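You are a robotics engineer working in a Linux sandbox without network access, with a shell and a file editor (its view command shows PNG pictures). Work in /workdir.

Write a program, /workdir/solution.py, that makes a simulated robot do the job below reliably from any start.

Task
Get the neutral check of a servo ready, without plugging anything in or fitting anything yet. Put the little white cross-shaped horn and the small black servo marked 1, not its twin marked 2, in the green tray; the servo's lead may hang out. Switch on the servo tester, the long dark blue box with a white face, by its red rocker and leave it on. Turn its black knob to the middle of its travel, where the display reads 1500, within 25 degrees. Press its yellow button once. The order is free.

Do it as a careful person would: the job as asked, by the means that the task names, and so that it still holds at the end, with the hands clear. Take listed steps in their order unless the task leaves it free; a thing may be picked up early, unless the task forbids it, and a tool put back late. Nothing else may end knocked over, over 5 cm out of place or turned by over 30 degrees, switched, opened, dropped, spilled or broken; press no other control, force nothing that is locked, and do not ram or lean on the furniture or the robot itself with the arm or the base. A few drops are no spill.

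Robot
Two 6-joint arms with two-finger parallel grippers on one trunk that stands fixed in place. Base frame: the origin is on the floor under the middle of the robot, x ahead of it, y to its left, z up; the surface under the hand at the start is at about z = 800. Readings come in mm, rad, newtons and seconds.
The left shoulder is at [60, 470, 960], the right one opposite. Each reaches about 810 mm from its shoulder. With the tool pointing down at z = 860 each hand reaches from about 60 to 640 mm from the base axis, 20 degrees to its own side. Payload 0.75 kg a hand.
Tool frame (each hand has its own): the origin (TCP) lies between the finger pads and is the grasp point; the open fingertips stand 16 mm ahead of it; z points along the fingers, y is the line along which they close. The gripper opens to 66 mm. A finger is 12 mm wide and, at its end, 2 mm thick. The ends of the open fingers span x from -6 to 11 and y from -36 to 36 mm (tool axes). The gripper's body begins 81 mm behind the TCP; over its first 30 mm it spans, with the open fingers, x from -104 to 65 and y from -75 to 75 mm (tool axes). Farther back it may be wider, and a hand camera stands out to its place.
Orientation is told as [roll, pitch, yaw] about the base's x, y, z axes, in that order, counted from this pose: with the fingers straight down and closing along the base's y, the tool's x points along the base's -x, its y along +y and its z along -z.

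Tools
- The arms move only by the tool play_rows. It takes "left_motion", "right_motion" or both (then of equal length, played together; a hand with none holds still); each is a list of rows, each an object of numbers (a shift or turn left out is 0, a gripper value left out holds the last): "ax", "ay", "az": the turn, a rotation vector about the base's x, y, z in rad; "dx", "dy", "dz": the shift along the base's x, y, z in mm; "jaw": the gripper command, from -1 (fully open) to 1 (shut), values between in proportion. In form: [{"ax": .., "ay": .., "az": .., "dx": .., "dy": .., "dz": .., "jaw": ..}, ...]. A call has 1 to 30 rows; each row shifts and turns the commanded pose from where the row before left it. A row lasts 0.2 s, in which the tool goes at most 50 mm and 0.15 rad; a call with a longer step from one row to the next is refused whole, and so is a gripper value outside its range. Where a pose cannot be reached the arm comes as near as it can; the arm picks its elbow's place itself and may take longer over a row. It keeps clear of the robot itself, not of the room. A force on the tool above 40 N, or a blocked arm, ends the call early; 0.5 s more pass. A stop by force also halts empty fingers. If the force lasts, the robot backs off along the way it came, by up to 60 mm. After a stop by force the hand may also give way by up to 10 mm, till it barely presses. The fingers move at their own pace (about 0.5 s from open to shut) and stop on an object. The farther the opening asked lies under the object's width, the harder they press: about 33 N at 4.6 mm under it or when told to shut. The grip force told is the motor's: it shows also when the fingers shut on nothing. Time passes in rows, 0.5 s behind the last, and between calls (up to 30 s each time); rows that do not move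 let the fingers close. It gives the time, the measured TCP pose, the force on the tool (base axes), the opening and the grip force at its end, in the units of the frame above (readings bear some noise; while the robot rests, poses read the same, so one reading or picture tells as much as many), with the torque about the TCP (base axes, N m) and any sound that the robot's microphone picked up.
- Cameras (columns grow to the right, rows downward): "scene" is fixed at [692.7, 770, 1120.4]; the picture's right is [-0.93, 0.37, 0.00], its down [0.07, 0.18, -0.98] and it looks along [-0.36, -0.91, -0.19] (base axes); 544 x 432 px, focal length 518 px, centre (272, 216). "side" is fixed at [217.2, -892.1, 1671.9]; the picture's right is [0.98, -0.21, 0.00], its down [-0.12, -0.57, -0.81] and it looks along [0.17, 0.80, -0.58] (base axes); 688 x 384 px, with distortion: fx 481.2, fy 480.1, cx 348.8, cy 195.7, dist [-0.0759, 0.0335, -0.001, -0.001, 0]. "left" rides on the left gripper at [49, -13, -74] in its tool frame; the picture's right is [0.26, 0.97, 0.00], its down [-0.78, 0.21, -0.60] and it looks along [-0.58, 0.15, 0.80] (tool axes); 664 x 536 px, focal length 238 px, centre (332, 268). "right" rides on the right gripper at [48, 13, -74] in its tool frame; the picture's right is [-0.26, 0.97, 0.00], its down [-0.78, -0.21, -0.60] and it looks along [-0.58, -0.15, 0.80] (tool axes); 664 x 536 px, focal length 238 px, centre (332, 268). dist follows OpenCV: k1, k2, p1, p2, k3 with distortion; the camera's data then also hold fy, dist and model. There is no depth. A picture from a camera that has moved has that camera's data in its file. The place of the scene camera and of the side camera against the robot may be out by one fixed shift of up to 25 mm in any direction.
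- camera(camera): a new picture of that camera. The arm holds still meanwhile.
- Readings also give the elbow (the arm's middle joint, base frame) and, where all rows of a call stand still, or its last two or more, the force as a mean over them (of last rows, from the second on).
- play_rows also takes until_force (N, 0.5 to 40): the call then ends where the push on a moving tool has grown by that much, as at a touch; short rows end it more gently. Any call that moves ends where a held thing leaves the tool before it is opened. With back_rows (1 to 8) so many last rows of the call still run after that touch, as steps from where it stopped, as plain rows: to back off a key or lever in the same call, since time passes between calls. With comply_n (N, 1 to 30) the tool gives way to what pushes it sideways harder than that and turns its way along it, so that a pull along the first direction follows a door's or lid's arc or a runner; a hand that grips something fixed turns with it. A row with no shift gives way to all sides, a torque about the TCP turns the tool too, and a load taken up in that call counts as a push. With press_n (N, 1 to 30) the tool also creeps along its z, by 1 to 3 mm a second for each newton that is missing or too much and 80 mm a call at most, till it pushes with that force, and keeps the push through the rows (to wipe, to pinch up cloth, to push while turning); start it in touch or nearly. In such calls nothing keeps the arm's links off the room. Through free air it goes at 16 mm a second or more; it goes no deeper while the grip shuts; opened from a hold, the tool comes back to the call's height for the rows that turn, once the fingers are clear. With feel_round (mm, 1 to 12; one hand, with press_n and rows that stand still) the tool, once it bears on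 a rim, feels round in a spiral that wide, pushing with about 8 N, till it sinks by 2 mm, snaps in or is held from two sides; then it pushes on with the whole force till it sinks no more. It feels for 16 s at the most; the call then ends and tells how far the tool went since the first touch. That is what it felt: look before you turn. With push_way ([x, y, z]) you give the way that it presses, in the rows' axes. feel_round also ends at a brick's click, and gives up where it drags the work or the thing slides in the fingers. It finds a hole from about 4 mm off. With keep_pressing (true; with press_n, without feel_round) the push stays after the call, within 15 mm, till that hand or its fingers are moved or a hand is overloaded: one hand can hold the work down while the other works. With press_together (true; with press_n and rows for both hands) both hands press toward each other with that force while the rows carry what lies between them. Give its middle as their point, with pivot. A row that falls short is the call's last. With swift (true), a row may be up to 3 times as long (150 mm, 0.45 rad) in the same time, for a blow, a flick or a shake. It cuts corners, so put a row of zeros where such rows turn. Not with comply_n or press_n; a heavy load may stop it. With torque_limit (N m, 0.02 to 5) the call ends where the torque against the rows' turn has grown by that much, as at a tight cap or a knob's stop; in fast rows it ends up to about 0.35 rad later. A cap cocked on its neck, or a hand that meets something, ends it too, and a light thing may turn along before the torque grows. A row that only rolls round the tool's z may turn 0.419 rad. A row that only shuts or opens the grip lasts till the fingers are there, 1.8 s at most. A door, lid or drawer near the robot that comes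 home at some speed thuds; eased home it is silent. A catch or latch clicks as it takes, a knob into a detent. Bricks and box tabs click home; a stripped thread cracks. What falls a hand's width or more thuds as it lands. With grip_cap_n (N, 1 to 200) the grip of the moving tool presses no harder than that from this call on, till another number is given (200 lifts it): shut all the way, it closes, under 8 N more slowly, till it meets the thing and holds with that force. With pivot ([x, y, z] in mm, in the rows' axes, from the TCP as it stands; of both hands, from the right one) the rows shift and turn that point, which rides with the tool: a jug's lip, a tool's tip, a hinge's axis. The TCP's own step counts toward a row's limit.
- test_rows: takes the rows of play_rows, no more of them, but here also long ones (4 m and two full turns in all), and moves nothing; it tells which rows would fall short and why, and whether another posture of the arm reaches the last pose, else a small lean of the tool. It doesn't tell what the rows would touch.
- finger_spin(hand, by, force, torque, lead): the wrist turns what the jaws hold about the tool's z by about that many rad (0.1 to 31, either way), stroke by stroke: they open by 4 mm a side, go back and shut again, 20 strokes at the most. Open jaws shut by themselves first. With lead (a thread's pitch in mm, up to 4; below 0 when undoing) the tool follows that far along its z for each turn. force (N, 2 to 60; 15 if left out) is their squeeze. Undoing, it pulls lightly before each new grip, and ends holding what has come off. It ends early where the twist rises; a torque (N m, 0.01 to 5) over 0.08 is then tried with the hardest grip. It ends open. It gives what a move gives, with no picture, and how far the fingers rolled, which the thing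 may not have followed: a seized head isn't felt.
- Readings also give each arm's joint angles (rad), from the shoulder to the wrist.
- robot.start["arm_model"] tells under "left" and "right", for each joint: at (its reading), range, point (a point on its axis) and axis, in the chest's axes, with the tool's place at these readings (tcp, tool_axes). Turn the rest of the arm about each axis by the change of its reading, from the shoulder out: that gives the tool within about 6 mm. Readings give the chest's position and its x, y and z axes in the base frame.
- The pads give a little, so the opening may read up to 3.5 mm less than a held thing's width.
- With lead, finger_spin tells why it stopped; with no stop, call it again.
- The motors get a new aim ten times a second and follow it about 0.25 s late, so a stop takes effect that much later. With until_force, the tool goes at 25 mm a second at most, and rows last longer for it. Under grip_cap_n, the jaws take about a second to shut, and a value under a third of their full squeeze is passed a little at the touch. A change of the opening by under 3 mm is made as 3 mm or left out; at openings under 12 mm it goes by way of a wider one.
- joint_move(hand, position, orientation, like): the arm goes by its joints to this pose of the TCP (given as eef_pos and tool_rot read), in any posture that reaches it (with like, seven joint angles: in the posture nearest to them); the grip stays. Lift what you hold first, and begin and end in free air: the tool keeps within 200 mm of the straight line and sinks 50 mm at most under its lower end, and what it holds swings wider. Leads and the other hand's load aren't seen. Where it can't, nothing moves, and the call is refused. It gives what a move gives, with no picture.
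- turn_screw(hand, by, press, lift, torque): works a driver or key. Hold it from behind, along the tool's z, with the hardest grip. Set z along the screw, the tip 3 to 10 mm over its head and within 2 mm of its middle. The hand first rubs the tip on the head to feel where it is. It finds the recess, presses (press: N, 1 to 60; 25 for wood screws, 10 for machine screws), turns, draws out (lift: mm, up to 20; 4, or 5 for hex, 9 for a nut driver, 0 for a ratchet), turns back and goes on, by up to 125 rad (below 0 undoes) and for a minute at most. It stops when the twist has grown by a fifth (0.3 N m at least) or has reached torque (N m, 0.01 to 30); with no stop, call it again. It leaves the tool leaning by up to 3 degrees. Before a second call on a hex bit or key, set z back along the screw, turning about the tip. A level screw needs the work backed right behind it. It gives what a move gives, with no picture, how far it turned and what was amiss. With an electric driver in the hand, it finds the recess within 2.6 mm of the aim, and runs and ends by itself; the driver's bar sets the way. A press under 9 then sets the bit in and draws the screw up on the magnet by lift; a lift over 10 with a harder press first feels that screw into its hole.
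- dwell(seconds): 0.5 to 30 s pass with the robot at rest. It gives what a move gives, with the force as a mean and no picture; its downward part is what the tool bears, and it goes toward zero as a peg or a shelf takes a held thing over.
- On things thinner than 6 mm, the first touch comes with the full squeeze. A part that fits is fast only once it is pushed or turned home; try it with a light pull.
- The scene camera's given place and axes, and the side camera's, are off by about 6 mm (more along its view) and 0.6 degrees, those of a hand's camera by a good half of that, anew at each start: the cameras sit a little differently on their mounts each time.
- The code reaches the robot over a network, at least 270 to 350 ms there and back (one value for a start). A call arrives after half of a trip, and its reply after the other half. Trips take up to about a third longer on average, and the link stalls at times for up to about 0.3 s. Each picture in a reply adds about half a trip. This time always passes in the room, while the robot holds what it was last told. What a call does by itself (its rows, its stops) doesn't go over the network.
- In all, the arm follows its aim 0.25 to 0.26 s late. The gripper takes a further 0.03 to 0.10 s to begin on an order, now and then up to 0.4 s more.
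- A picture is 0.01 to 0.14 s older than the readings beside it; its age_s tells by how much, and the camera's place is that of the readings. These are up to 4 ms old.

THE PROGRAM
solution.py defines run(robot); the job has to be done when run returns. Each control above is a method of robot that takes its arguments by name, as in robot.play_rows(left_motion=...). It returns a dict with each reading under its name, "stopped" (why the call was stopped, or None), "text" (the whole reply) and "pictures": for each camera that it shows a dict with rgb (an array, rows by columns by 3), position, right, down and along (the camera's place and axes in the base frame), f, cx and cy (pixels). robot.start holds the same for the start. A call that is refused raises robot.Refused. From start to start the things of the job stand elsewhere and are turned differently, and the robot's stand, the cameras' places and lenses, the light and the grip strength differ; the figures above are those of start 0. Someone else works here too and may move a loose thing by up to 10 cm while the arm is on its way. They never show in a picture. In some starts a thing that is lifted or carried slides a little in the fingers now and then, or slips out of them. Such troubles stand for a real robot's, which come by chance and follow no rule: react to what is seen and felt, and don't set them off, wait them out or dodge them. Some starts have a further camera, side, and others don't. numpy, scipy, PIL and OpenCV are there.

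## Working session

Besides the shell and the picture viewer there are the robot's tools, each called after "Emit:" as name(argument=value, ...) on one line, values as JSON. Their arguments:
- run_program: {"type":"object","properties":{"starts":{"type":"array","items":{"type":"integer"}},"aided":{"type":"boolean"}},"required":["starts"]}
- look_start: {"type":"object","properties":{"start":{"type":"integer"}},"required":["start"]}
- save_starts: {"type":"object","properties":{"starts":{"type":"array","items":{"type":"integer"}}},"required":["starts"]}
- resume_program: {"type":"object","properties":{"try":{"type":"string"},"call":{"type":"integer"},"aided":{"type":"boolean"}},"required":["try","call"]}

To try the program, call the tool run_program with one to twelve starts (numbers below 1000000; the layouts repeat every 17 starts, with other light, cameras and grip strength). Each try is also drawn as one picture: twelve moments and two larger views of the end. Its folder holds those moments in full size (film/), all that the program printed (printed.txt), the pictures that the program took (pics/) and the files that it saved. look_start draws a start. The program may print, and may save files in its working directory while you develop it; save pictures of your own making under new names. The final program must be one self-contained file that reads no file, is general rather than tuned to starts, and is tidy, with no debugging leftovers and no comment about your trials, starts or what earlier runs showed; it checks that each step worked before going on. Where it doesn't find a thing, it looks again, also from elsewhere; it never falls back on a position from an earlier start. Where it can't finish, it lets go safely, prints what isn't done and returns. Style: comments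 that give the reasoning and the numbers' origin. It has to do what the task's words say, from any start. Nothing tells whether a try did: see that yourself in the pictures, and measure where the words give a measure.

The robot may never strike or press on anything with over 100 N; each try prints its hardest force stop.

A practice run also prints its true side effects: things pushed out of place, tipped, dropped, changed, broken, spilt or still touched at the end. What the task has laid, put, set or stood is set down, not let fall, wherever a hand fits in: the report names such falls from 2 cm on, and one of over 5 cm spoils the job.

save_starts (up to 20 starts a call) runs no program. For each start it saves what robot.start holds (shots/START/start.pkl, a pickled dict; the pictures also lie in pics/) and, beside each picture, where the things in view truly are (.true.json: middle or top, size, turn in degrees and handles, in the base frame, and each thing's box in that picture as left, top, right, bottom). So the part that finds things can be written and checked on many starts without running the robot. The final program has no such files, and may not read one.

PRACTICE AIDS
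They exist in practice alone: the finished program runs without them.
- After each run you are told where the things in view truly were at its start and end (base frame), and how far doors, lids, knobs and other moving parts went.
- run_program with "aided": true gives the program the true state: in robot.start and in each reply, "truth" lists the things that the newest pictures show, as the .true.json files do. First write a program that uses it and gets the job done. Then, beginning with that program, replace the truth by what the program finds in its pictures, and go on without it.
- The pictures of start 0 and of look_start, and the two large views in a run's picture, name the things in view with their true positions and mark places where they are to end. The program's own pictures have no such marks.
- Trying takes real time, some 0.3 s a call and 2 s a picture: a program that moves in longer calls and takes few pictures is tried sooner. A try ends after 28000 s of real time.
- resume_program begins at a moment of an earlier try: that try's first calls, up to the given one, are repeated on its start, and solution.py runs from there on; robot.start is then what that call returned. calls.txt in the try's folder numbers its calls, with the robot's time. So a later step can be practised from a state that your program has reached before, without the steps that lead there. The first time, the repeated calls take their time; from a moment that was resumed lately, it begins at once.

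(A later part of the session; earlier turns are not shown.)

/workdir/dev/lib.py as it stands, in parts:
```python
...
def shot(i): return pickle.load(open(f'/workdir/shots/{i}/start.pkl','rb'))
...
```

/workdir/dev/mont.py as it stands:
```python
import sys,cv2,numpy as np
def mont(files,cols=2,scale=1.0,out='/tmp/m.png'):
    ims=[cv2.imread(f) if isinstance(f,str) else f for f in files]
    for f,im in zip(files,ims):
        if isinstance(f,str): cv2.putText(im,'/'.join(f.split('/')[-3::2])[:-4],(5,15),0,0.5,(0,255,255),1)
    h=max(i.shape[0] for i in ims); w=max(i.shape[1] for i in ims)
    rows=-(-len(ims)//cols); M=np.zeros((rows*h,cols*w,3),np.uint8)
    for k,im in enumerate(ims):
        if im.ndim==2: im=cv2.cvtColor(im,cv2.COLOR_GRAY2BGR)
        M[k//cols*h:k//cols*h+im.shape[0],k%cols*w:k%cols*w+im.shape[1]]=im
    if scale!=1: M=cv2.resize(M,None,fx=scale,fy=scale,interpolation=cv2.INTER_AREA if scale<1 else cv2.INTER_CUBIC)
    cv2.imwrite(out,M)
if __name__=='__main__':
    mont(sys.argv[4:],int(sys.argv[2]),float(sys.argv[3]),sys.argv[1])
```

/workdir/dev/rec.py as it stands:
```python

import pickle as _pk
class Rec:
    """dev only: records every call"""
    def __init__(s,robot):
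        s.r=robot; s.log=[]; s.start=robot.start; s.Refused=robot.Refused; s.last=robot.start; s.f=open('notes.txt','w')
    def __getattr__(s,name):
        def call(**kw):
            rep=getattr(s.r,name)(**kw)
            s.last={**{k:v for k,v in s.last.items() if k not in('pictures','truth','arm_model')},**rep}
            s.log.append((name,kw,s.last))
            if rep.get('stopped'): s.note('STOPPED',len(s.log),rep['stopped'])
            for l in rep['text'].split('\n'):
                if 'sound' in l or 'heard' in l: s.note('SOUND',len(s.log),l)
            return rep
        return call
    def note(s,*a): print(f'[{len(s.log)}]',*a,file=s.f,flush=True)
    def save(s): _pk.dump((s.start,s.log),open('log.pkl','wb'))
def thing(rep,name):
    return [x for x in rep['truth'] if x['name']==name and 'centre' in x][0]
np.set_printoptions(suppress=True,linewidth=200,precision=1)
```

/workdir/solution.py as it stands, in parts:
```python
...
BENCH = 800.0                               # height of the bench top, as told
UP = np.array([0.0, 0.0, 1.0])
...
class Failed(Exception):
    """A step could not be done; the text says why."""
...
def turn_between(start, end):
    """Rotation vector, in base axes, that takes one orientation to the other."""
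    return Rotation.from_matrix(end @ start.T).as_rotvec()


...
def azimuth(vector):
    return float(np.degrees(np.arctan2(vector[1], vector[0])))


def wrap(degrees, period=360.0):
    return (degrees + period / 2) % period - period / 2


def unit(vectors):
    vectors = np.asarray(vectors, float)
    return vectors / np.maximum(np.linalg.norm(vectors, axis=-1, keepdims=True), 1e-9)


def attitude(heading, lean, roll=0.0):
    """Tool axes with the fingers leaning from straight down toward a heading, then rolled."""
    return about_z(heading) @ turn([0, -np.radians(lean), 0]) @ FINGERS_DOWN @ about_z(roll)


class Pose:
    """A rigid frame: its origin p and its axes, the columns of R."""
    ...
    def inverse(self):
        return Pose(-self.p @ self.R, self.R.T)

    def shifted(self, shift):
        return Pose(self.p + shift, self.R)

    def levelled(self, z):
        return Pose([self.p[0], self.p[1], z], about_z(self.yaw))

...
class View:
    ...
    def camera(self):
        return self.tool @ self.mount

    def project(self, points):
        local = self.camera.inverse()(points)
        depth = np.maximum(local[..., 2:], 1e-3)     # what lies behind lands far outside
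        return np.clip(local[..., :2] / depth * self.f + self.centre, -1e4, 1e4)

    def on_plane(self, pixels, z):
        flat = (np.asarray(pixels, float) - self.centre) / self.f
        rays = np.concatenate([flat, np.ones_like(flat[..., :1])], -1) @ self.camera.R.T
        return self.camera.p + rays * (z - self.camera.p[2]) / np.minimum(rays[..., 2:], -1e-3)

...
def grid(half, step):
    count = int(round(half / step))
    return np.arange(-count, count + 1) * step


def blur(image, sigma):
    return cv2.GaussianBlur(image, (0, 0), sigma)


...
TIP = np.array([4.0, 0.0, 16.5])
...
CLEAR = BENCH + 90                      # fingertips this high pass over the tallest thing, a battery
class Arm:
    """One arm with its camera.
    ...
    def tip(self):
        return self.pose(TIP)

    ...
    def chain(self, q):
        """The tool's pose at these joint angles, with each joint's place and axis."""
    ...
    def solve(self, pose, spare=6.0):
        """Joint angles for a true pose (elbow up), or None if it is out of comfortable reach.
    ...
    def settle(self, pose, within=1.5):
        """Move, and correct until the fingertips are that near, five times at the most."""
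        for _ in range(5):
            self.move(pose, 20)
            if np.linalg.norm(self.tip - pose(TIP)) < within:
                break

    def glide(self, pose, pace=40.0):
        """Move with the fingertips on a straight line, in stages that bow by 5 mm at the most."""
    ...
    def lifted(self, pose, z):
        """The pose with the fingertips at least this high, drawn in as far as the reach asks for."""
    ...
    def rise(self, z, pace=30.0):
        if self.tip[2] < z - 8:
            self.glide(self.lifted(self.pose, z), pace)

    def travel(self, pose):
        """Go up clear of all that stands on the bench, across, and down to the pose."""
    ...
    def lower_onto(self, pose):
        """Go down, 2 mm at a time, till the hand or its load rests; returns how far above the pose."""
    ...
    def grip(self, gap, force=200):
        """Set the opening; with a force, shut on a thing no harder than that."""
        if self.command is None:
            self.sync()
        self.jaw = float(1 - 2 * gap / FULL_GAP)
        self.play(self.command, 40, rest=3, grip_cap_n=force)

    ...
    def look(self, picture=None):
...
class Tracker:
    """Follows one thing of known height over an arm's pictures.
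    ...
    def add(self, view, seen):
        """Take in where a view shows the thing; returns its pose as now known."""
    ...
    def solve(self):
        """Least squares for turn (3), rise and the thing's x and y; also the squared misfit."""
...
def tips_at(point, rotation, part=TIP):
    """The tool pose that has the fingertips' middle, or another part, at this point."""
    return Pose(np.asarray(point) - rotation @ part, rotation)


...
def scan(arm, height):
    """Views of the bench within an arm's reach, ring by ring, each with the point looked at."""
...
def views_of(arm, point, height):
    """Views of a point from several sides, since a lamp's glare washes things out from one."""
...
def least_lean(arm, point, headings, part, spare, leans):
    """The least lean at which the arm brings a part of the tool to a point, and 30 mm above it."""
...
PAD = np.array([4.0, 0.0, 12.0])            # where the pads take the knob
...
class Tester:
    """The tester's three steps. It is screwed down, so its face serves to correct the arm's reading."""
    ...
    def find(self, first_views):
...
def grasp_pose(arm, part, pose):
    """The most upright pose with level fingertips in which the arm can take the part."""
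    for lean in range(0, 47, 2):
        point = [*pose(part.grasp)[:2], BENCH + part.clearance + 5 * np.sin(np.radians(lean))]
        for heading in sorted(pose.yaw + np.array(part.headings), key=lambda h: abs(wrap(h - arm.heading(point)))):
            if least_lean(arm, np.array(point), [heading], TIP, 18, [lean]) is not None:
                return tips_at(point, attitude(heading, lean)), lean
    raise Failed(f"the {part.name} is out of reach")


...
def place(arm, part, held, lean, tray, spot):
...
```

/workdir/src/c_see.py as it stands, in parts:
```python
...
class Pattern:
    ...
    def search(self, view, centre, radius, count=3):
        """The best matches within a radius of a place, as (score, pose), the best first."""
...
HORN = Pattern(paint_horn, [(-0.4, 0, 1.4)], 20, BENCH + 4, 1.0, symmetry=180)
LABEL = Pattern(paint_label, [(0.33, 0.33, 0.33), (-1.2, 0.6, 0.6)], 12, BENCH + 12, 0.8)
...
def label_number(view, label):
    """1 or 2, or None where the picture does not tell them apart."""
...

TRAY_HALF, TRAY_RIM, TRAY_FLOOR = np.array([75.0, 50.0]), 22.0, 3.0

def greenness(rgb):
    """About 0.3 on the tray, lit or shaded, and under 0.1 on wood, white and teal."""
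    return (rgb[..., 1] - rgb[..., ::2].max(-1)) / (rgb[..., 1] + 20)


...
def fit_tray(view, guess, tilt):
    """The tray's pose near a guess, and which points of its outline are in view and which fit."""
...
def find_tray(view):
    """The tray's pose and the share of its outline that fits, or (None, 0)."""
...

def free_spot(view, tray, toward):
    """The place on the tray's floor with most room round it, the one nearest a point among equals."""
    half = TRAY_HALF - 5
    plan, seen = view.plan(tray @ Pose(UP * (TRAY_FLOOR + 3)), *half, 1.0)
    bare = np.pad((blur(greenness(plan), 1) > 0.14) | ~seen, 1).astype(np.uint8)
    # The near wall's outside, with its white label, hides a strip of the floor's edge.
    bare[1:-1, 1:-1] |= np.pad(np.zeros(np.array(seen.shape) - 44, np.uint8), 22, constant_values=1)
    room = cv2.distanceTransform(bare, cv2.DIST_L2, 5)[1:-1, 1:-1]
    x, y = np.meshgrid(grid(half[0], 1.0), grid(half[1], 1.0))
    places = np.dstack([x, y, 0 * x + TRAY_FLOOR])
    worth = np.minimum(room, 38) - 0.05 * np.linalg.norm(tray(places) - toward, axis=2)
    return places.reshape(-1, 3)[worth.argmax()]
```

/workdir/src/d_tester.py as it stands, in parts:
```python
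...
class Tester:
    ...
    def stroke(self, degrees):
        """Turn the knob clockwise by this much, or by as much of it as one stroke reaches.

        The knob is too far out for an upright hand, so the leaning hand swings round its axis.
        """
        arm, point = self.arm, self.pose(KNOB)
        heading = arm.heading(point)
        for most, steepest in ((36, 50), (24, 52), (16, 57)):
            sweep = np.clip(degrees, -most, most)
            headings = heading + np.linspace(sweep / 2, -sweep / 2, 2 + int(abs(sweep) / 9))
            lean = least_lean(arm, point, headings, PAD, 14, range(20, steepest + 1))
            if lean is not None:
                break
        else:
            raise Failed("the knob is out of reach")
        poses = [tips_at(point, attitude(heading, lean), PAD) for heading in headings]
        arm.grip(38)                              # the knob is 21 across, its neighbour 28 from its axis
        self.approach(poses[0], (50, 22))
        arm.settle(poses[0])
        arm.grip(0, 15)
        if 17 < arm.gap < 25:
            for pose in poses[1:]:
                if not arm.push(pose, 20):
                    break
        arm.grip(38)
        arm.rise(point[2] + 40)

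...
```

```bash
cd /workdir && cat runs/007_start0/notes.txt | cut -c1-260; ls runs/007_start0/pics/*.png | xargs -n1 basename | tr '\n' ' '
```

```text
[10] tray [349.7 -83.2 800. ] 38.93286996121379 [-0.4 -0.9  0.3] [0.  0.  1.7]
[10] spot [33.  8.  3.]
[18] sight 75 [388.4 213.4 805.2] [388.7 213.1 804. ] 2 twist [-0.5 -0.8  0.2] [0.  0.  0.6] 0.1634134726025135
[21] sight 35 [388.2 213.5 804.2] [388.  213.8 804. ] 3 twist [-0.2 -0.5  0.2] [0.  0.  0.5] 0.22662879854725743
[25] sight 14 [387.5 213.7 804. ] [387.4 213.7 804. ] 2 twist [-0.2 -0.2  0.2] [0.  0.  0.5] 0.3154497847981353
[31] touch 0.12580784398483047 [5.2, -4.1, -1.9]
[31] at [ 0.2 -1.6  0.2] 0
[33] gap 15.9
[35] gap 15.9
[47] tray [-1.5  0.  -2.7] 115 110 lean 10 gap 15.9
[53] rest 0.1839713896908961 [-6.4, 10.9, -2.9] 15.9
[72] tray [351.7 -95.1 800. ] 40.70272604281396 [-1.5 -5.2 -1.7] [ 0.   0.  -0.1]
[72] spot [-33.  -8.   3.]
[76] scan [(np.float64(0.92), array([ 635.7, -158.3,  820.3]), 1), (np.float64(0.91), array([ 585.9, -160.8,  817.5]), 2), (np.float64(0.63), array([ 647.9, -159.2,  811.9]), None), (np.float64(0.56), array([ 777.9, -369.5,  814.9]), None)]
[80] sight 75 [ 642.4 -159.9  817. ] [ 644.6 -156.4  812. ] -39 twist [-1.5 -5.4 -4.3] [ 0.   0.  -6.3] 5.374573910464483
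[87] sight 35 [ 642.6 -159.   813.8] [ 643.5 -158.7  812. ] -39 twist [-2.2 -5.5 -4.2] [ 0.  0. -7.] 5.881132576668619
[91] sight 14 [ 642.2 -159.1  811.8] [ 641.9 -159.1  812. ] -38 twist [-2.3 -4.8 -4.4] [ 0.   0.  -6.8] 6.3809559235874795
[96] at [-0.1  1.2  0.2] 32
[98] gap 31.4
[100] gap 31.4
[114] tray [ 6.7 -1.6 -5.6] 122 119 lean 32 gap 31.4
[121] rest -1.228819298960957 [-0.3, 0.6, 0.8] 31.4
000_left.png 000_right.png 000_scene.png 000_side.png 010_left.png 012_left.png 017_left.png 022_left.png 025_left.png 030_left.png 039_left.png 041_left.png 044_left.png 046_left.png 047_scene.png 052_left.png 053_scene.png 055_left.png 056_scene.png 064_left.png 067_left.png 069_left.png 070_scene.png 083_right.png 086_right.png 091_right.png 096_right.png 105_right.png 109_right.png 116_right.png 119_right.png 121_right.png 124_right.png 125_scene.png 129_right.png 130_scene.png 133_right.png 134_scene.png 143_right.png 145_right.png 147_right.png 148_scene.png 151_right.png 
```

View /workdir/runs/007_start0/film.png

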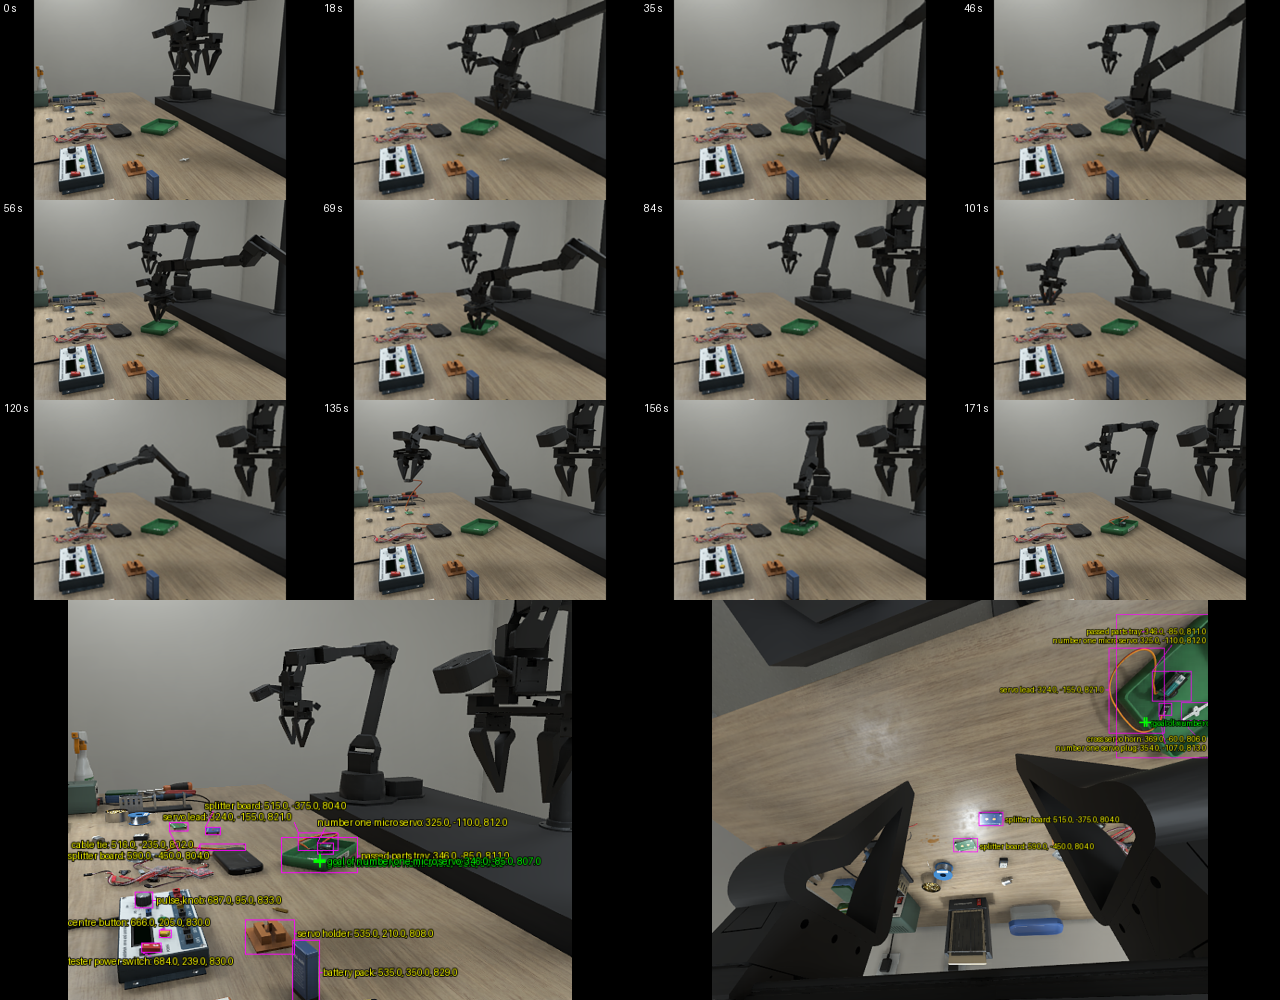

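```bash
cd /workdir && P=runs/007_start0/pics; python3 - <<'EOF'
import sys; sys.path.insert(0,'/workdir/dev')
from mont import mont; import cv2
P='/workdir/runs/007_start0/pics/'
ims=[]
for n in '039_left 041_left 055_left 067_left 109_right 116_right 119_right 121_right 124_right 129_right 133_right 143_right 145_right 147_right'.split():
    im=cv2.imread(P+n+'.png')[20:340,130:530].copy(); cv2.putText(im,n,(3,12),0,0.5,(0,255,255),1); ims.append(im)
for n in '125_scene 130_scene'.split():
    im=cv2.imread(P+n+'.png')[100:340,0:300]; ims.append(cv2.resize(im,(400,320),interpolation=cv2.INTER_CUBIC))
mont(ims,4,1.15)
EOF
```

```text
(no output)
```

View /tmp/m.png

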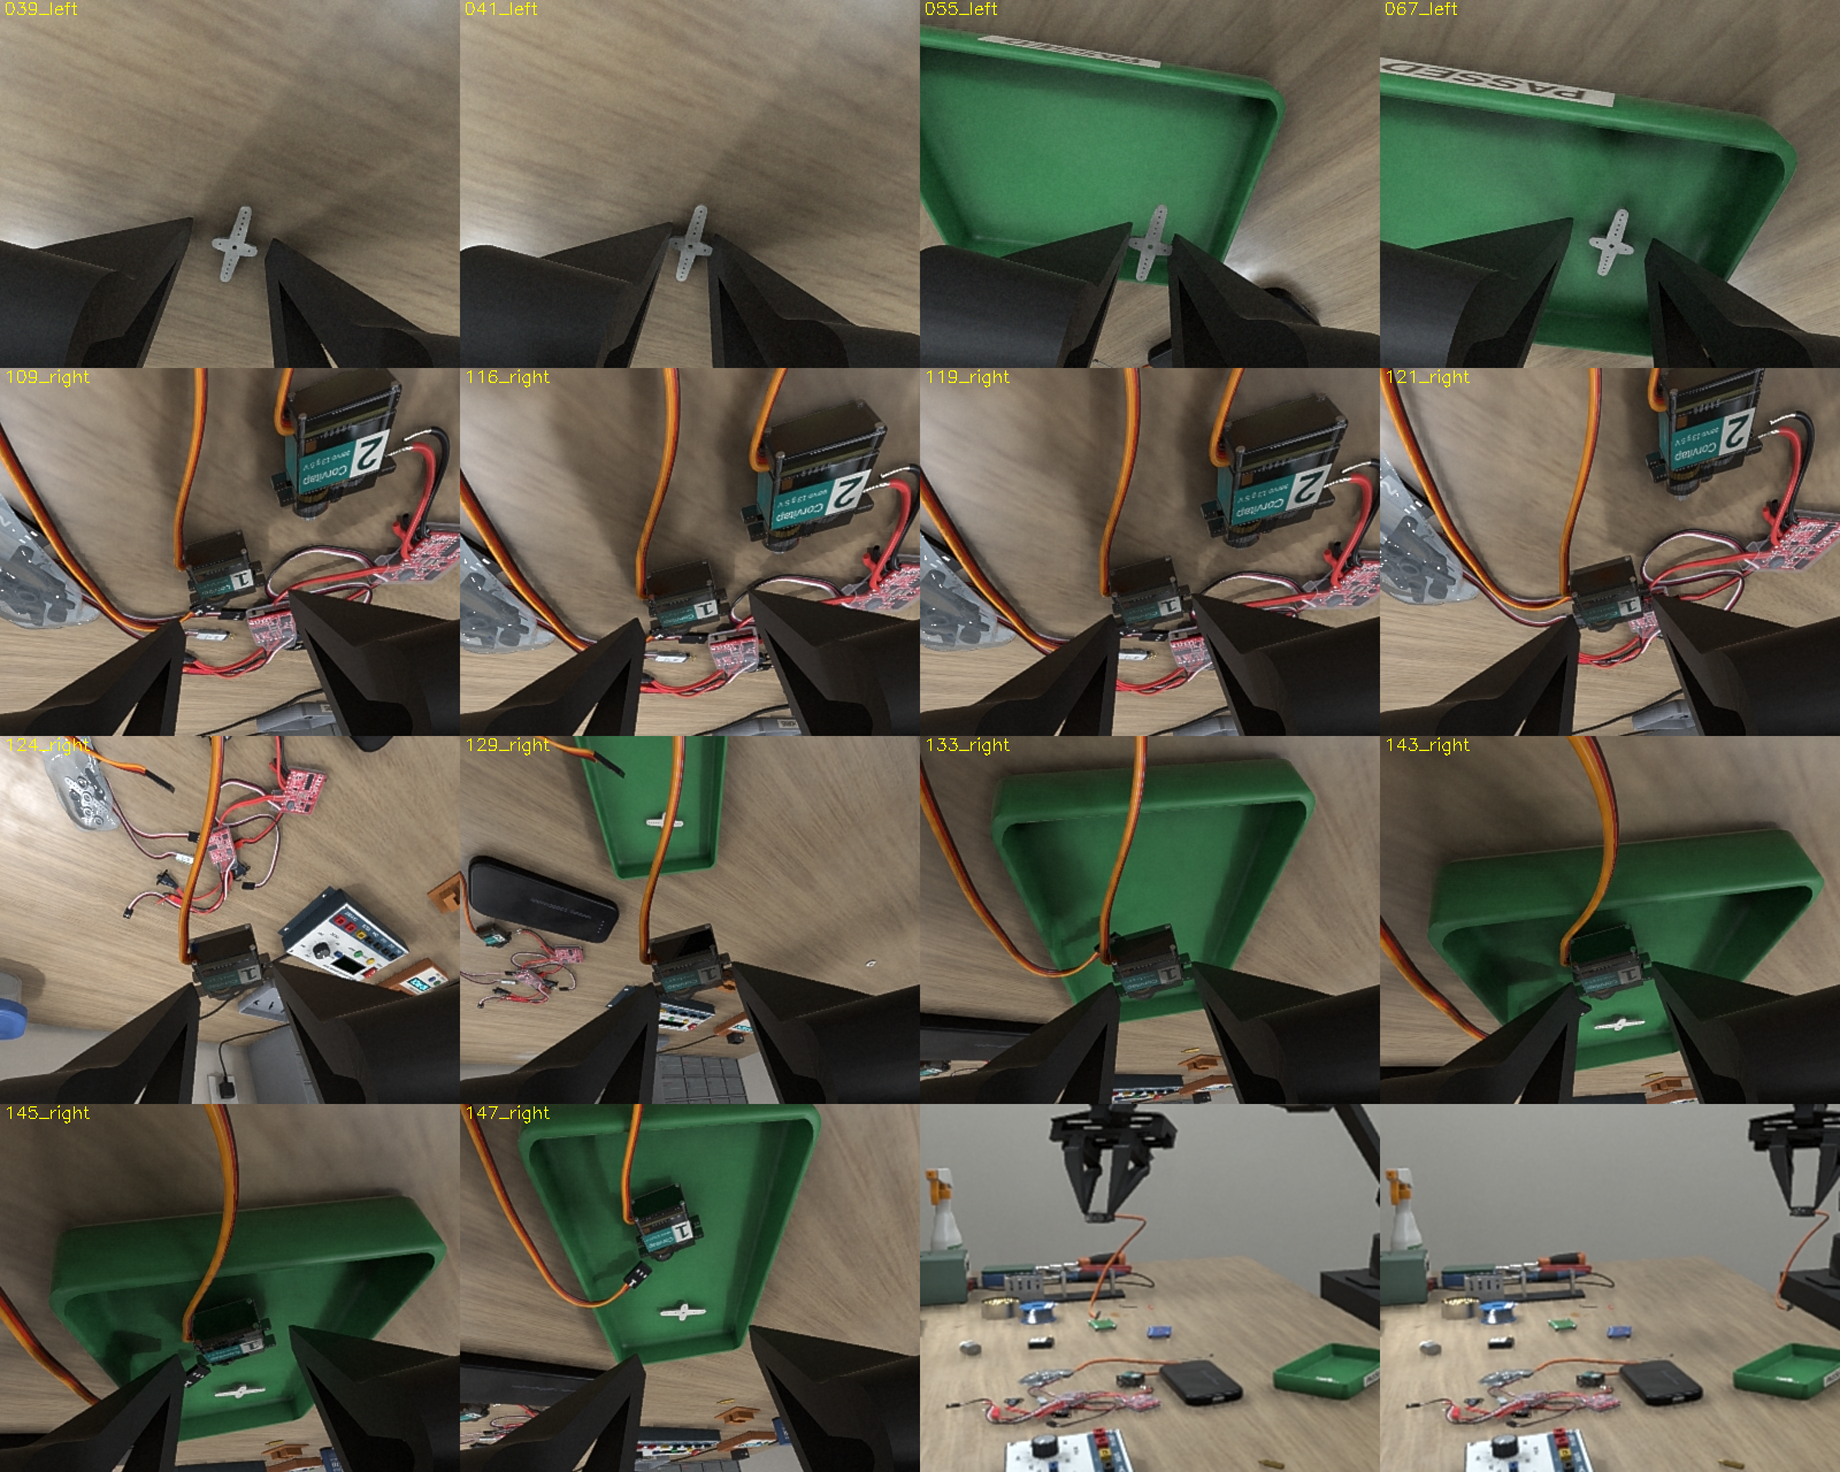

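```bash
cd /workdir && python3 - <<'EOF'
s=open('src/c_see.py').read()
a=s.index('def free_spot')
s=s[:a]+'''def tray_floor(view, tray):
    """Points a millimetre apart over the tray's floor, in its axes, and which of them are covered."""
    half = TRAY_HALF - TRAY_WALL
    plan, seen = view.plan(tray @ Pose(UP * 9), *half, 1.0)
    plan = blur(plan, 1)
    # The servo's dark case lets some green through, but far less than a shadow does.
    bare = (greenness(plan) > 0.14) & (plan[..., 1] > 0.4 * np.percentile(plan[..., 1], 75))
    x, y = np.meshgrid(grid(half[0], 1.0), grid(half[1], 1.0))
    return np.dstack([x, y, 0 * x + TRAY_FLOOR]), (seen & ~bare).astype(np.uint8)


def free_spot(view, tray, room, way):
    """Of the places on the floor with this much room round them, the one farthest in a direction."""
    places, covered = tray_floor(view, tray)
    # Along the edge, the near wall and its white label are seen instead of the floor.
    covered &= np.pad(np.ones(np.array(covered.shape) - 20, np.uint8), 10)
    clear = cv2.distanceTransform(np.pad(1 - covered, 1), cv2.DIST_L2, 5)[1:-1, 1:-1]
    worth = np.minimum(clear, room) + 0.1 * places @ tray.R.T @ unit(way)
    return places.reshape(-1, 3)[worth.argmax()]


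def inside(tray, point, margin):
    return bool((np.abs(tray.inverse()(point)[:2]) < TRAY_HALF - TRAY_WALL - margin).all())
'''
s=s.replace('''TRAY_HALF, TRAY_RIM, TRAY_FLOOR = np.array([75.0, 50.0]), 22.0, 3.0''','''TRAY_HALF, TRAY_WALL, TRAY_RIM, TRAY_FLOOR = np.array([75.0, 50.0]), 5.0, 22.0, 3.0''')
open('src/c_see.py','w').write(s)
EOF
cat > src/e_fetch.py <<'EOF'


# --------------------------------------------------------------------------- horn and servo

class Horn:
    """Taken across its short arms (17 mm), fingertips on the bench, as it is only 4 mm high."""
    name, pattern, first_side = "the horn", HORN, "left"
    opening, width, force = 28, (11, 21), 15
    headings, grasp, clearance = (0, 180), np.zeros(3), 0
    view_height = 220
    carry = BENCH + 42                      # just over the tray's rim, so a slip is a short fall
    room, outward = 26, -1                  # it goes to the near end, leaving the rest to the servo

    @staticmethod
    def spot(view, near, radius):
        # The horn scores about 0.95, the white gear and other things 0.7 at the most.
        return next((pose for score, pose in HORN.search(view, near, radius) if score > 0.82), None)

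    @staticmethod
    def lies_in(view, tray):
        # Nothing else in the tray is white and of this shape, and the lead may lie across it.
        return any(score > 0.6 and inside(tray, view.on_plane(view.project(pose.p), BENCH + 7), 2)
                   for score, pose in HORN.search(view, tray.p, 75))


class Servo:
    """Taken across its mounting tabs (32 mm), away from its lead and above the wires on the bench."""
    name, pattern, first_side = "servo 1", LABEL, "right"
    opening, width, force = 43, (19, 36), 20
    headings, grasp, clearance = (90, 270), np.array([0, 5.5, 0]), 3
    view_height = 170                       # from here the number is 8 pixels high
    carry = BENCH + 180                     # the lead hangs 130 mm down and must not sweep the bench
    room, outward = 29, 1                   # with floor behind it, the stiff lead lets it lie flat

    @staticmethod
    def spot(view, near, radius):
        # A label scores 0.8 to 0.9, other things 0.7 at the most.
        return next((pose for score, pose in LABEL.search(view, near, radius, 5)
                     if score > 0.72 and label_number(view, pose) == 1), None)

    @staticmethod
    def lies_in(view, tray):
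        # Whichever side is up, only its body covers a square of 11 mm; horn, lead and plug do not.
        places, covered = tray_floor(view, tray)
        body = cv2.erode(cv2.morphologyEx(covered, cv2.MORPH_CLOSE, np.ones((3, 3))), np.ones((11, 11)),
                         borderValue=0) > 0
        return body.sum() > 40 and inside(tray, tray(places[body].mean(0)), 9)


def holds(arm, part):
    return arm.jaw == 1 and part.width[0] < arm.gap < part.width[1]


def grasp_pose(arm, part, pose):
    """The most upright pose with level fingertips in which the arm can take the part, or None."""
    facing = azimuth(-arm.pose.R[:, 0])
    for lean in range(0, 47, 2):            # beyond that the hand's camera comes down on the bench
        # Leaning lowers one edge of the fingertips, which lies 5 mm from their middle.
        point = np.r_[pose(part.grasp)[:2], BENCH + part.clearance + 5 * np.sin(np.radians(lean))]
        for heading in sorted(pose.yaw + np.array(part.headings), key=lambda h: abs(wrap(h - facing))):
            if least_lean(arm, point, [heading], TIP, 18, [lean]) is not None:
                return tips_at(point, attitude(heading, lean))
    return None


def pick(arm, part, view, seen):
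    """Home in on a part seen in a view, take it and lift it. Returns the pose that it was taken in."""
    tracker = Tracker(arm, part.pattern.height)
    pose = tracker.add(view, seen)
    arm.grip(part.opening)
    heights, unseen = [75, 35, 15], 0
    for _ in range(10):
        target = grasp_pose(arm, part, pose)
        if target is None:
            raise Failed(f"{part.name} is out of reach")
        if not heights:
            break
        height = heights.pop(0)
        arm.travel(target.shifted(UP * height))
        if height < 40:
            arm.settle(target.shifted(UP * height), 2.5)
        view = arm.look()
        seen = part.spot(view, pose.p, 50)
        NOTE('sight', part.name, height, seen and seen.p)
        if seen is None:
            unseen += 1                     # once may be glare; twice, and it is gone
            if unseen > 1:
                raise Failed(f"{part.name} is no longer where it was seen")
            continue
        before, pose, unseen = pose, tracker.add(view, seen), 0
        NOTE('   ', pose.p, round(pose.yaw), 'twist', np.degrees(turn_between(np.eye(3), arm.twist)), arm.offset, round(tracker.solve()[1], 1))
        if np.linalg.norm(pose.p - before.p) > 5 + height / 4:
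            arm.rise(BENCH + 60)
            heights = [55, 30, 15]
    else:
        raise Failed(f"{part.name} does not keep its place")
    arm.settle(target.shifted(UP * 12), 1.2)
    if part.clearance:
        arm.settle(target)
        above = arm.tip[2] - target(TIP)[2]
    else:
        above = arm.lower_onto(target)
    NOTE('at', arm.tip - target(TIP), arm.reading[arm.side + '_force']); CAM(arm)
    if above > 6:
        raise Failed(f"the fingers met something above {part.name}")
    arm.grip(0, part.force)
    NOTE('gap', arm.gap)
    if not holds(arm, part):
        raise Failed(f"the fingers missed {part.name}")
    taken = arm.pose
    arm.rise(BENCH + 35, 15)
    if not holds(arm, part):
        raise Failed(f"{part.name} did not come up")
    return taken


def release(arm, part):
    """Open only as far as frees the part, so that the fingers keep off walls and neighbours."""
    arm.grip(min(arm.gap + 11, part.opening))
    arm.rise(BENCH + 70, 15)


# --------------------------------------------------------------------------- the job

class Job:
    def __init__(self, robot):
        self.arms = {side: Arm(robot, side) for side in ("left", "right")}
        self.first_views = [arm.look(robot.start["pictures"][side]) for side, arm in self.arms.items()]
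        self.parked = set()
        self.tray = max((find_tray(view) for view in self.first_views), key=lambda found: found[1])[0]
        self.last_seen = {}
        for view in self.first_views:
            horn = Horn.spot(view, view.camera.p, 400)
            if horn is not None:
                self.last_seen.setdefault(Horn, horn.p)

    def park(self, arm):
        """Open, and 200 mm up in front of its own shoulder, where the other arm never comes."""
        if arm.side not in self.parked:
            arm.rise(CLEAR)
            arm.jaw = -1.0
            arm.travel(tips_at([arm.shoulder[0] + 230, 0.85 * arm.shoulder[1], BENCH + 200], attitude(0, 0)))
            self.parked.add(arm.side)

    def use(self, side):
        self.park(self.arms[OTHER[side]])
        self.parked.discard(side)
        return self.arms[side]

    def locate_tray(self, arm):
        """Find the tray afresh from two heights, which also levels the arm. Returns the nearer view."""
        def rough_places():
            if self.tray is not None:
                yield self.tray
            for view, _ in scan(arm, 280):
                yield find_tray(view)[0]

        for guess in rough_places():
            tracker = Tracker(arm, BENCH)
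            for height in (270, 190):
                views = views_of(arm, guess.p, height) if guess is not None else ()
                guess = None
                for view in views:
                    seen, share = find_tray(view)
                    if share > (0.35 if height > 200 else 0.6):
                        guess = tracker.add(view, seen) if share > 0.6 else seen.levelled(BENCH)
                        break
            if guess is not None:
                self.tray = guess
                NOTE('tray', arm.side, guess.p, round(guess.yaw), round(share, 2), np.degrees(turn_between(np.eye(3), arm.twist)), arm.offset)
                return view
        raise Failed("the green tray was not found")

    def locate(self, arm, part):
        """A view that shows the part, and its pose there: first where it was last seen, then all over."""
        near = self.last_seen.get(part)
        again = ((view, near) for view in views_of(arm, near, part.view_height)) if near is not None else ()
        for view, point in chain(again, scan(arm, part.view_height)):
            seen = part.spot(view, point, 200)
            NOTE('locate', part.name, point, seen and seen.p)
            if seen is not None:
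                self.last_seen[part] = seen.p
                return view, seen
        return None, None

    def set_in_tray(self, arm, part, taken, view):
        """Carry the held part to a free place in the tray, lower it till it rests, and let go."""
        underside = taken.inverse()(taken(TIP) * [1, 1, 0] + UP * BENCH)
        taken_lean = int(np.degrees(np.arccos(-taken.R[2, 2])))
        for _ in range(3):
            spot = free_spot(view, self.tray, part.room, part.outward * (self.tray.p - arm.shoulder))
            target = self.set_pose(arm, part, spot, underside, taken_lean)
            arm.rise(part.carry)
            arm.glide(arm.lifted(target, part.carry), 30)
            if part.carry > CLEAR:
                arm.glide(arm.lifted(target, CLEAR), 20)
                if not self.tray_is_there(arm):
                    view = self.locate_tray(arm)
                    continue
                arm.glide(arm.lifted(target, BENCH + 45), 20)
            if self.tray_is_there(arm):
                target = self.set_pose(arm, part, spot, underside, taken_lean)
                arm.glide(target.shifted(UP * 14), 15)
                above = arm.lower_onto(target)
                NOTE('rest', round(above, 1), spot, arm.gap, arm.reading[arm.side + '_force']); CAM(arm)
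                if above < 7 or self.tray_is_there(arm):
                    self.last_seen[part] = self.tray(spot)
                    release(arm, part)
                    return
            arm.rise(part.carry)
            view = self.locate_tray(arm)
        raise Failed("the tray does not keep its place")

    def set_pose(self, arm, part, spot, underside, taken_lean):
        """The hand keeps the lean that it took the part with, so that the part comes down flat."""
        point = self.tray(spot)
        lean = least_lean(arm, point, [arm.heading(point)], underside, 14, range(taken_lean, 51))
        if lean is None:
            raise Failed(f"the tray is out of reach of the hand that has {part.name}")
        return tips_at(point, attitude(arm.heading(point), lean), underside)

    def tray_is_there(self, arm):
        """From close above, only part of the outline shows: enough to confirm and refine its place."""
        view = arm.look()
        pose, seen, fits = fit_tray(view, self.tray, 0.5)
        NOTE('there', pose.p - self.tray.p, seen.sum(), fits.sum())
        if fits.sum() < max(25, 0.6 * seen.sum()):
            return False
        self.tray = pose.levelled(BENCH)
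        return True

    def shows_in_tray(self, arm, part, view):
        return any(part.lies_in(other, self.tray) for other in chain([view], views_of(arm, self.tray.p, 200)))

    def fetch(self, part):
        """Bring a part into the tray and see that it lies there, starting over after a mishap."""
        side, set_down, trouble = part.first_side, False, "it was not found"
        for attempt in range(8):
            arm, taken = self.use(side), None
            try:
                tray_view = self.locate_tray(arm)
                if set_down and self.shows_in_tray(arm, part, tray_view):
                    return
                view, seen = self.locate(arm, part)
                if seen is None or grasp_pose(arm, part, seen) is None:
                    side = OTHER[side]
                    continue
                taken = pick(arm, part, view, seen)
                self.set_in_tray(arm, part, taken, tray_view)
                set_down = True
            except Failed as reason:
                trouble = reason
                NOTE('FAILED', reason); CAM(arm)
                if taken is not None and not holds(arm, part):
                    self.last_seen[part] = arm.tip * [1, 1, 0] + UP * BENCH
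                self.let_go(arm, part, taken)
            arm.jaw = -1.0
        raise Failed(trouble)

    def let_go(self, arm, part, taken):
        """After a mishap: what is still held goes back to where it was taken, then the hand lifts off."""
        if holds(arm, part):
            taken = taken or arm.pose
            arm.rise(part.carry)
            arm.glide(arm.lifted(taken, part.carry))
            arm.glide(taken.shifted(UP * 14))
            arm.lower_onto(taken)
        arm.grip(part.opening)
        arm.rise(CLEAR)


OTHER = {"left": "right", "right": "left"}


def run(robot):
    job = Job(robot)
    tester = Tester(job.use("left"))
    for step in (lambda: tester.find(job.first_views), tester.switch_on, tester.centre_knob, tester.press_button,
                 lambda: job.fetch(Horn), lambda: job.fetch(Servo)):
        try:
            step()
        except Failed as reason:
            print("Not done:", reason)
    arm = job.use("right")
    view = job.locate_tray(arm)
    NOTE('final', Horn.lies_in(view, job.tray), Servo.lies_in(view, job.tray))
    job.park(arm)
EOF
cat > dev/wrap.py <<'EOF'
_run=run
def run(robot):
    global NOTE,CAM
    r=Rec(robot); NOTE=r.note; CAM=lambda arm: r.camera(camera=arm.side)
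    _d=Tester.display
    def disp(s):
        x=_d(s); NOTE('display',x); return x
    Tester.display=disp
    try: _run(r)
    finally:
        Tester.display=_d; r.save()
EOF
cat > build.sh <<'EOF'
cd /workdir; cat src/[a-x]_*.py dev/rec.py dev/wrap.py > solution.py; python3 -c "import solution"
EOF
sh build.sh; cd dev; python3 - <<'EOF'
from lib import *
class Rb: start=shot(6)
a=Arm(Rb,'left')
for y in (45,95,145):
    p=np.array([687.3,y,836.8]); h=a.heading(p)
    print(y,[least_lean(a,p,[h-s/2,h,h+s/2],PAD,14,range(20,70)) for s in (36,24,16)])
EOF
```

```text
45 [59, 56, 55]
95 [47, 45, 44]
145 [38, 37, 37]
```

```bash
cd /workdir && sed -i 's/((36, 50), (24, 52), (16, 57))/((36, 50), (24, 56), (16, 60))/' src/d_tester.py && sh build.sh && cat > dev/notes.sh <<'EOF'
for d in /workdir/runs/$1_start*; do echo "== $d"; grep -E "${2:-.}" $d/notes.txt | cut -c1-${3:-170}; done
EOF
```

```text
(no output)
```

Emit:
run_program(starts=[40,36,42])

```text
start 40: the program ran to its end; ended at 274 s after 197 calls; force stops 3, the hardest at 40 N; side effects: none; picture: runs/008_start40/film.png
truly, at the start (base frame, mm): cross servo horn middle [343.0, 199.0, 802.0], turned -109.0 degrees; passed parts tray top [372.0, -94.0, 803.0], turned -86.0 degrees; number one micro servo middle [637.0, -200.0, 806.0], turned -40.0 degrees; passed parts tray middle [372.0, -94.0, 811.0], turned -86.0 degrees; tester power switch middle [684.0, 189.0, 830.0], turned to -0.0 degrees (shut 0.0, open 24.0); pulse knob middle [687.0, 45.0, 833.0], turned to 67.5 degrees (shut 0.0, open 270.0); centre button middle [666.0, 155.0, 830.0], slid to -0.0 (shut 0.0, open 2.0); battery pack middle [535.0, 300.0, 829.0], turned -80.0 degrees; small nylon gear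 middle [350.0, 400.0, 804.0], turned -90.0 degrees; servo holder middle [535.0, 160.0, 808.0], turned -90.0 degrees; battery pack middle [508.0, 358.0, 807.0], turned -104.0 degrees; brass standoff middle [497.0, 83.0, 802.0], turned -50.0 degrees; power bank middle [511.0, -163.0, 807.0], turned -85.0 degrees; battery pack middle [544.0, 439.0, 807.0], turned -81.0 degrees; store button middle [634.0, 357.0, 828.0], slid to -0.0 (shut 0.0, open 2.0); charge button middle [634.0, 389.0, 828.0], slid to -0.0 (shut 0.0, open 2.0)
truly, at the end (base frame, mm): cross servo horn middle [351.0, -51.0, 806.0], turned -63.0 degrees; passed parts tray top [374.0, -93.0, 803.0], turned -87.0 degrees; number one micro servo middle [382.0, -54.0, 810.0], turned -42.0 degrees; passed parts tray middle [374.0, -93.0, 811.0], turned -87.0 degrees; tester power switch middle [684.0, 189.0, 830.0], turned to 23.7 degrees (shut 0.0, open 24.0); pulse knob middle [687.0, 45.0, 833.0], turned to 82.9 degrees (shut 0.0, open 270.0); centre button middle [666.0, 155.0, 830.0], slid to -0.0 (shut 0.0, open 2.0); small nylon gear middle [350.0, 400.0, 804.0], turned -90.0 degrees; battery pack middle [508.0, 358.0, 807.0], turned -104.0 degrees; splitter board middle [515.0, -425.0, 804.0], turned -102.0 degrees; cable tie middle [516.0, -285.0, 802.0], turned 91.0 degrees; battery pack middle [535.0, 300.0, 829.0], turned -80.0 degrees; battery pack middle [544.0, 439.0, 807.0], turned -81.0 degrees; servo lead middle [368.0, -103.0, 815.0]; servo lead middle [567.0, -263.0, 803.0]; splitter board middle [590.0, -500.0, 804.0], turned -82.0 degrees
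truly, parts that move: tester power switch turns from 0 (shut) to 24 (open) degrees: -0 at the start, -0 to 24 on the way, 23.7 at the end; pulse knob turns from 0 (shut) to 270 (open) degrees: 67.5 at the start, 67.5 to 82.9 on the way, 82.9 at the end; centre button slides from 0 (shut) to 2 (open) mm: -0 at the start, -0 to 1.4 on the way, -0 at the end; store button slides from 0 (shut) to 2 (open) mm: -0 at the start, -0 to -0 on the way, -0 at the end; charge button slides from 0 (shut) to 2 (open) mm: -0 at the start, -0 to -0 on the way, -0 at the end; sweep button slides from 0 (shut) to 2 (open) mm: -0 at the start, -0 to -0 on the way, -0 at the end; big controller power switch slides from 0 (shut) to 3 (open) mm: 0 at the start, 0 to 0 on the way, 0 at the end; number two servo shaft turns from -90 (shut) to 90 (open) degrees: 20 at the start, 20 to 20 on the way, 20 at the end
Not done: the left hand was stopped on its way: stopped in row 2 (left hand): the force on the tool passed its limit at 40 N (the readings are from after the stop); the commanded pose is now the measured one

start 36: the program ran to its end; ended at 257 s after 191 calls; force stops 1, the hardest at 40 N; side effects: none; picture: runs/008_start36/film.png
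truly, at the start (base frame, mm): cross servo horn middle [357.0, 270.0, 802.0], turned -110.0 degrees; passed parts tray top [391.0, 155.0, 803.0], turned 32.0 degrees; number one micro servo middle [637.0, -100.0, 806.0], turned -40.0 degrees; passed parts tray middle [391.0, 155.0, 811.0], turned 32.0 degrees; tester power switch middle [684.0, 289.0, 830.0], turned to -0.0 degrees (shut 0.0, open 24.0); pulse knob middle [687.0, 145.0, 833.0], turned to 67.5 degrees (shut 0.0, open 270.0); centre button middle [666.0, 255.0, 830.0], slid to -0.0 (shut 0.0, open 2.0); power bank middle [511.0, -63.0, 807.0], turned -85.0 degrees; brass standoff middle [497.0, 183.0, 802.0], turned -50.0 degrees; cable tie middle [516.0, -185.0, 802.0], turned 91.0 degrees; servo holder middle [535.0, 260.0, 808.0], turned -90.0 degrees; battery pack middle [535.0, 400.0, 829.0], turned -80.0 degrees; motor wire middle [571.0, -61.0, 803.0]; motor wire middle [577.0, -59.0, 804.0]; big speed controller middle [585.0, -21.0, 805.0], turned -63.0 degrees; small nylon gear middle [350.0, 500.0, 804.0], turned -90.0 degrees
truly, at the end (base frame, mm): cross servo horn middle [347.0, 144.0, 806.0], turned -48.0 degrees; passed parts tray top [393.0, 153.0, 803.0], turned 32.0 degrees; number one micro servo middle [276.0, 67.0, 806.0], turned -9.0 degrees; passed parts tray middle [393.0, 153.0, 811.0], turned 32.0 degrees; tester power switch middle [684.0, 289.0, 830.0], turned to 24.0 degrees (shut 0.0, open 24.0); pulse knob middle [687.0, 145.0, 833.0], turned to 132.4 degrees (shut 0.0, open 270.0); centre button middle [666.0, 255.0, 830.0], slid to -0.0 (shut 0.0, open 2.0); small nylon gear middle [350.0, 500.0, 804.0], turned -90.0 degrees; battery pack middle [508.0,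 458.0, 807.0], turned -104.0 degrees; battery pack middle [535.0, 400.0, 829.0], turned -80.0 degrees; splitter board middle [515.0, -325.0, 804.0], turned -102.0 degrees; servo holder middle [535.0, 260.0, 808.0], turned -90.0 degrees; battery pack middle [544.0, 539.0, 807.0], turned -81.0 degrees; brass standoff middle [497.0, 183.0, 802.0], turned -50.0 degrees; splitter board middle [590.0, -400.0, 804.0], turned -82.0 degrees; cable tie middle [516.0, -185.0, 802.0], turned 91.0 degrees
truly, parts that move: tester power switch turns from 0 (shut) to 24 (open) degrees: -0 at the start, -0 to 24 on the way, 24 at the end; pulse knob turns from 0 (shut) to 270 (open) degrees: 67.5 at the start, 67.5 to 132.4 on the way, 132.4 at the end; centre button slides from 0 (shut) to 2 (open) mm: -0 at the start, -0 to 2 on the way, -0 at the end; sweep button slides from 0 (shut) to 2 (open) mm: -0 at the start, -0 to -0 on the way, -0 at the end; big controller power switch slides from 0 (shut) to 3 (open) mm: 0 at the start, 0 to 0 on the way, 0 at the end; charge button slides from 0 (shut) to 2 (open) mm: -0 at the start, -0 to -0 on the way, -0 at the end; number two servo shaft turns from -90 (shut) to 90 (open) degrees: 20 at the start, 20 to 20 on the way, 20 at the end
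Not done: the right hand was stopped on its way: stopped in row 2 (right hand): the force on the tool passed its limit at 40 N (the readings are from after the stop); the commanded pose is now the measured one

start 42: the program ran to its end; ended at 382 s after 280 calls; force stops 4, the hardest at 40 N; side effects: none; picture: runs/008_start42/film.png
truly, at the start (base frame, mm): cross servo horn middle [353.0, 356.0, 802.0], turned -31.0 degrees; passed parts tray top [393.0, 120.0, 803.0], turned -21.0 degrees; number one micro servo middle [637.0, -100.0, 806.0], turned -40.0 degrees; passed parts tray middle [393.0, 120.0, 811.0], turned -21.0 degrees; tester power switch middle [684.0, 289.0, 830.0], turned to -0.0 degrees (shut 0.0, open 24.0); pulse knob middle [687.0, 145.0, 833.0], turned to 67.5 degrees (shut 0.0, open 270.0); centre button middle [666.0, 255.0, 830.0], slid to -0.0 (shut 0.0, open 2.0); power bank middle [511.0, -63.0, 807.0], turned -85.0 degrees; small nylon gear middle [350.0, 500.0, 804.0], turned -90.0 degrees; battery pack middle [535.0, 400.0, 829.0], turned -80.0 degrees; cable tie middle [516.0, -185.0, 802.0], turned 91.0 degrees; motor wire middle [571.0, -61.0, 803.0]; battery pack middle [508.0, 458.0, 807.0], turned -104.0 degrees; motor wire middle [577.0, -59.0, 804.0]; brass standoff middle [497.0, 183.0, 802.0], turned -50.0 degrees; big speed controller middle [585.0, -21.0, 805.0], turned -63.0 degrees
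truly, at the end (base frame, mm): cross servo horn middle [358.0, 154.0, 806.0], turned -51.0 degrees; passed parts tray top [394.0, 120.0, 803.0], turned -21.0 degrees; number one micro servo middle [438.0, 121.0, 810.0], turned -33.0 degrees; passed parts tray middle [394.0, 120.0, 811.0], turned -21.0 degrees; tester power switch middle [684.0, 289.0, 830.0], turned to 23.6 degrees (shut 0.0, open 24.0); pulse knob middle [687.0, 145.0, 833.0], turned to 134.4 degrees (shut 0.0, open 270.0); centre button middle [666.0, 255.0, 830.0], slid to -0.0 (shut 0.0, open 2.0); small nylon gear middle [350.0, 500.0, 804.0], turned -90.0 degrees; battery pack middle [508.0, 458.0, 807.0], turned -104.0 degrees; battery pack middle [535.0, 400.0, 829.0], turned -80.0 degrees; splitter board middle [515.0, -325.0, 804.0], turned -102.0 degrees; servo holder middle [535.0, 260.0, 808.0], turned -90.0 degrees; battery pack middle [544.0, 539.0, 807.0], turned -81.0 degrees; splitter board middle [590.0, -400.0, 804.0], turned -82.0 degrees; cable tie middle [516.0, -185.0, 802.0], turned 91.0 degrees; brass standoff middle [497.0, 183.0, 802.0], turned -50.0 degrees
truly, parts that move: tester power switch turns from 0 (shut) to 24 (open) degrees: -0 at the start, -0 to 24 on the way, 23.6 at the end; pulse knob turns from 0 (shut) to 270 (open) degrees: 67.5 at the start, 67.5 to 134.4 on the way, 134.4 at the end; centre button slides from 0 (shut) to 2 (open) mm: -0 at the start, -0 to 1.6 on the way, -0 at the end; sweep button slides from 0 (shut) to 2 (open) mm: -0 at the start, -0 to -0 on the way, -0 at the end; store button slides from 0 (shut) to 2 (open) mm: -0 at the start, -0 to -0 on the way, -0 at the end; charge button slides from 0 (shut) to 2 (open) mm: -0 at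 the start, -0 to -0 on the way, -0 at the end; big controller power switch slides from 0 (shut) to 3 (open) mm: 0 at the start, 0 to 0 on the way, 0 at the end; parts scale tare button slides from 0 (shut) to 2 (open) mm: -0 at the start, -0 to -0 on the way, -0 at the end
```

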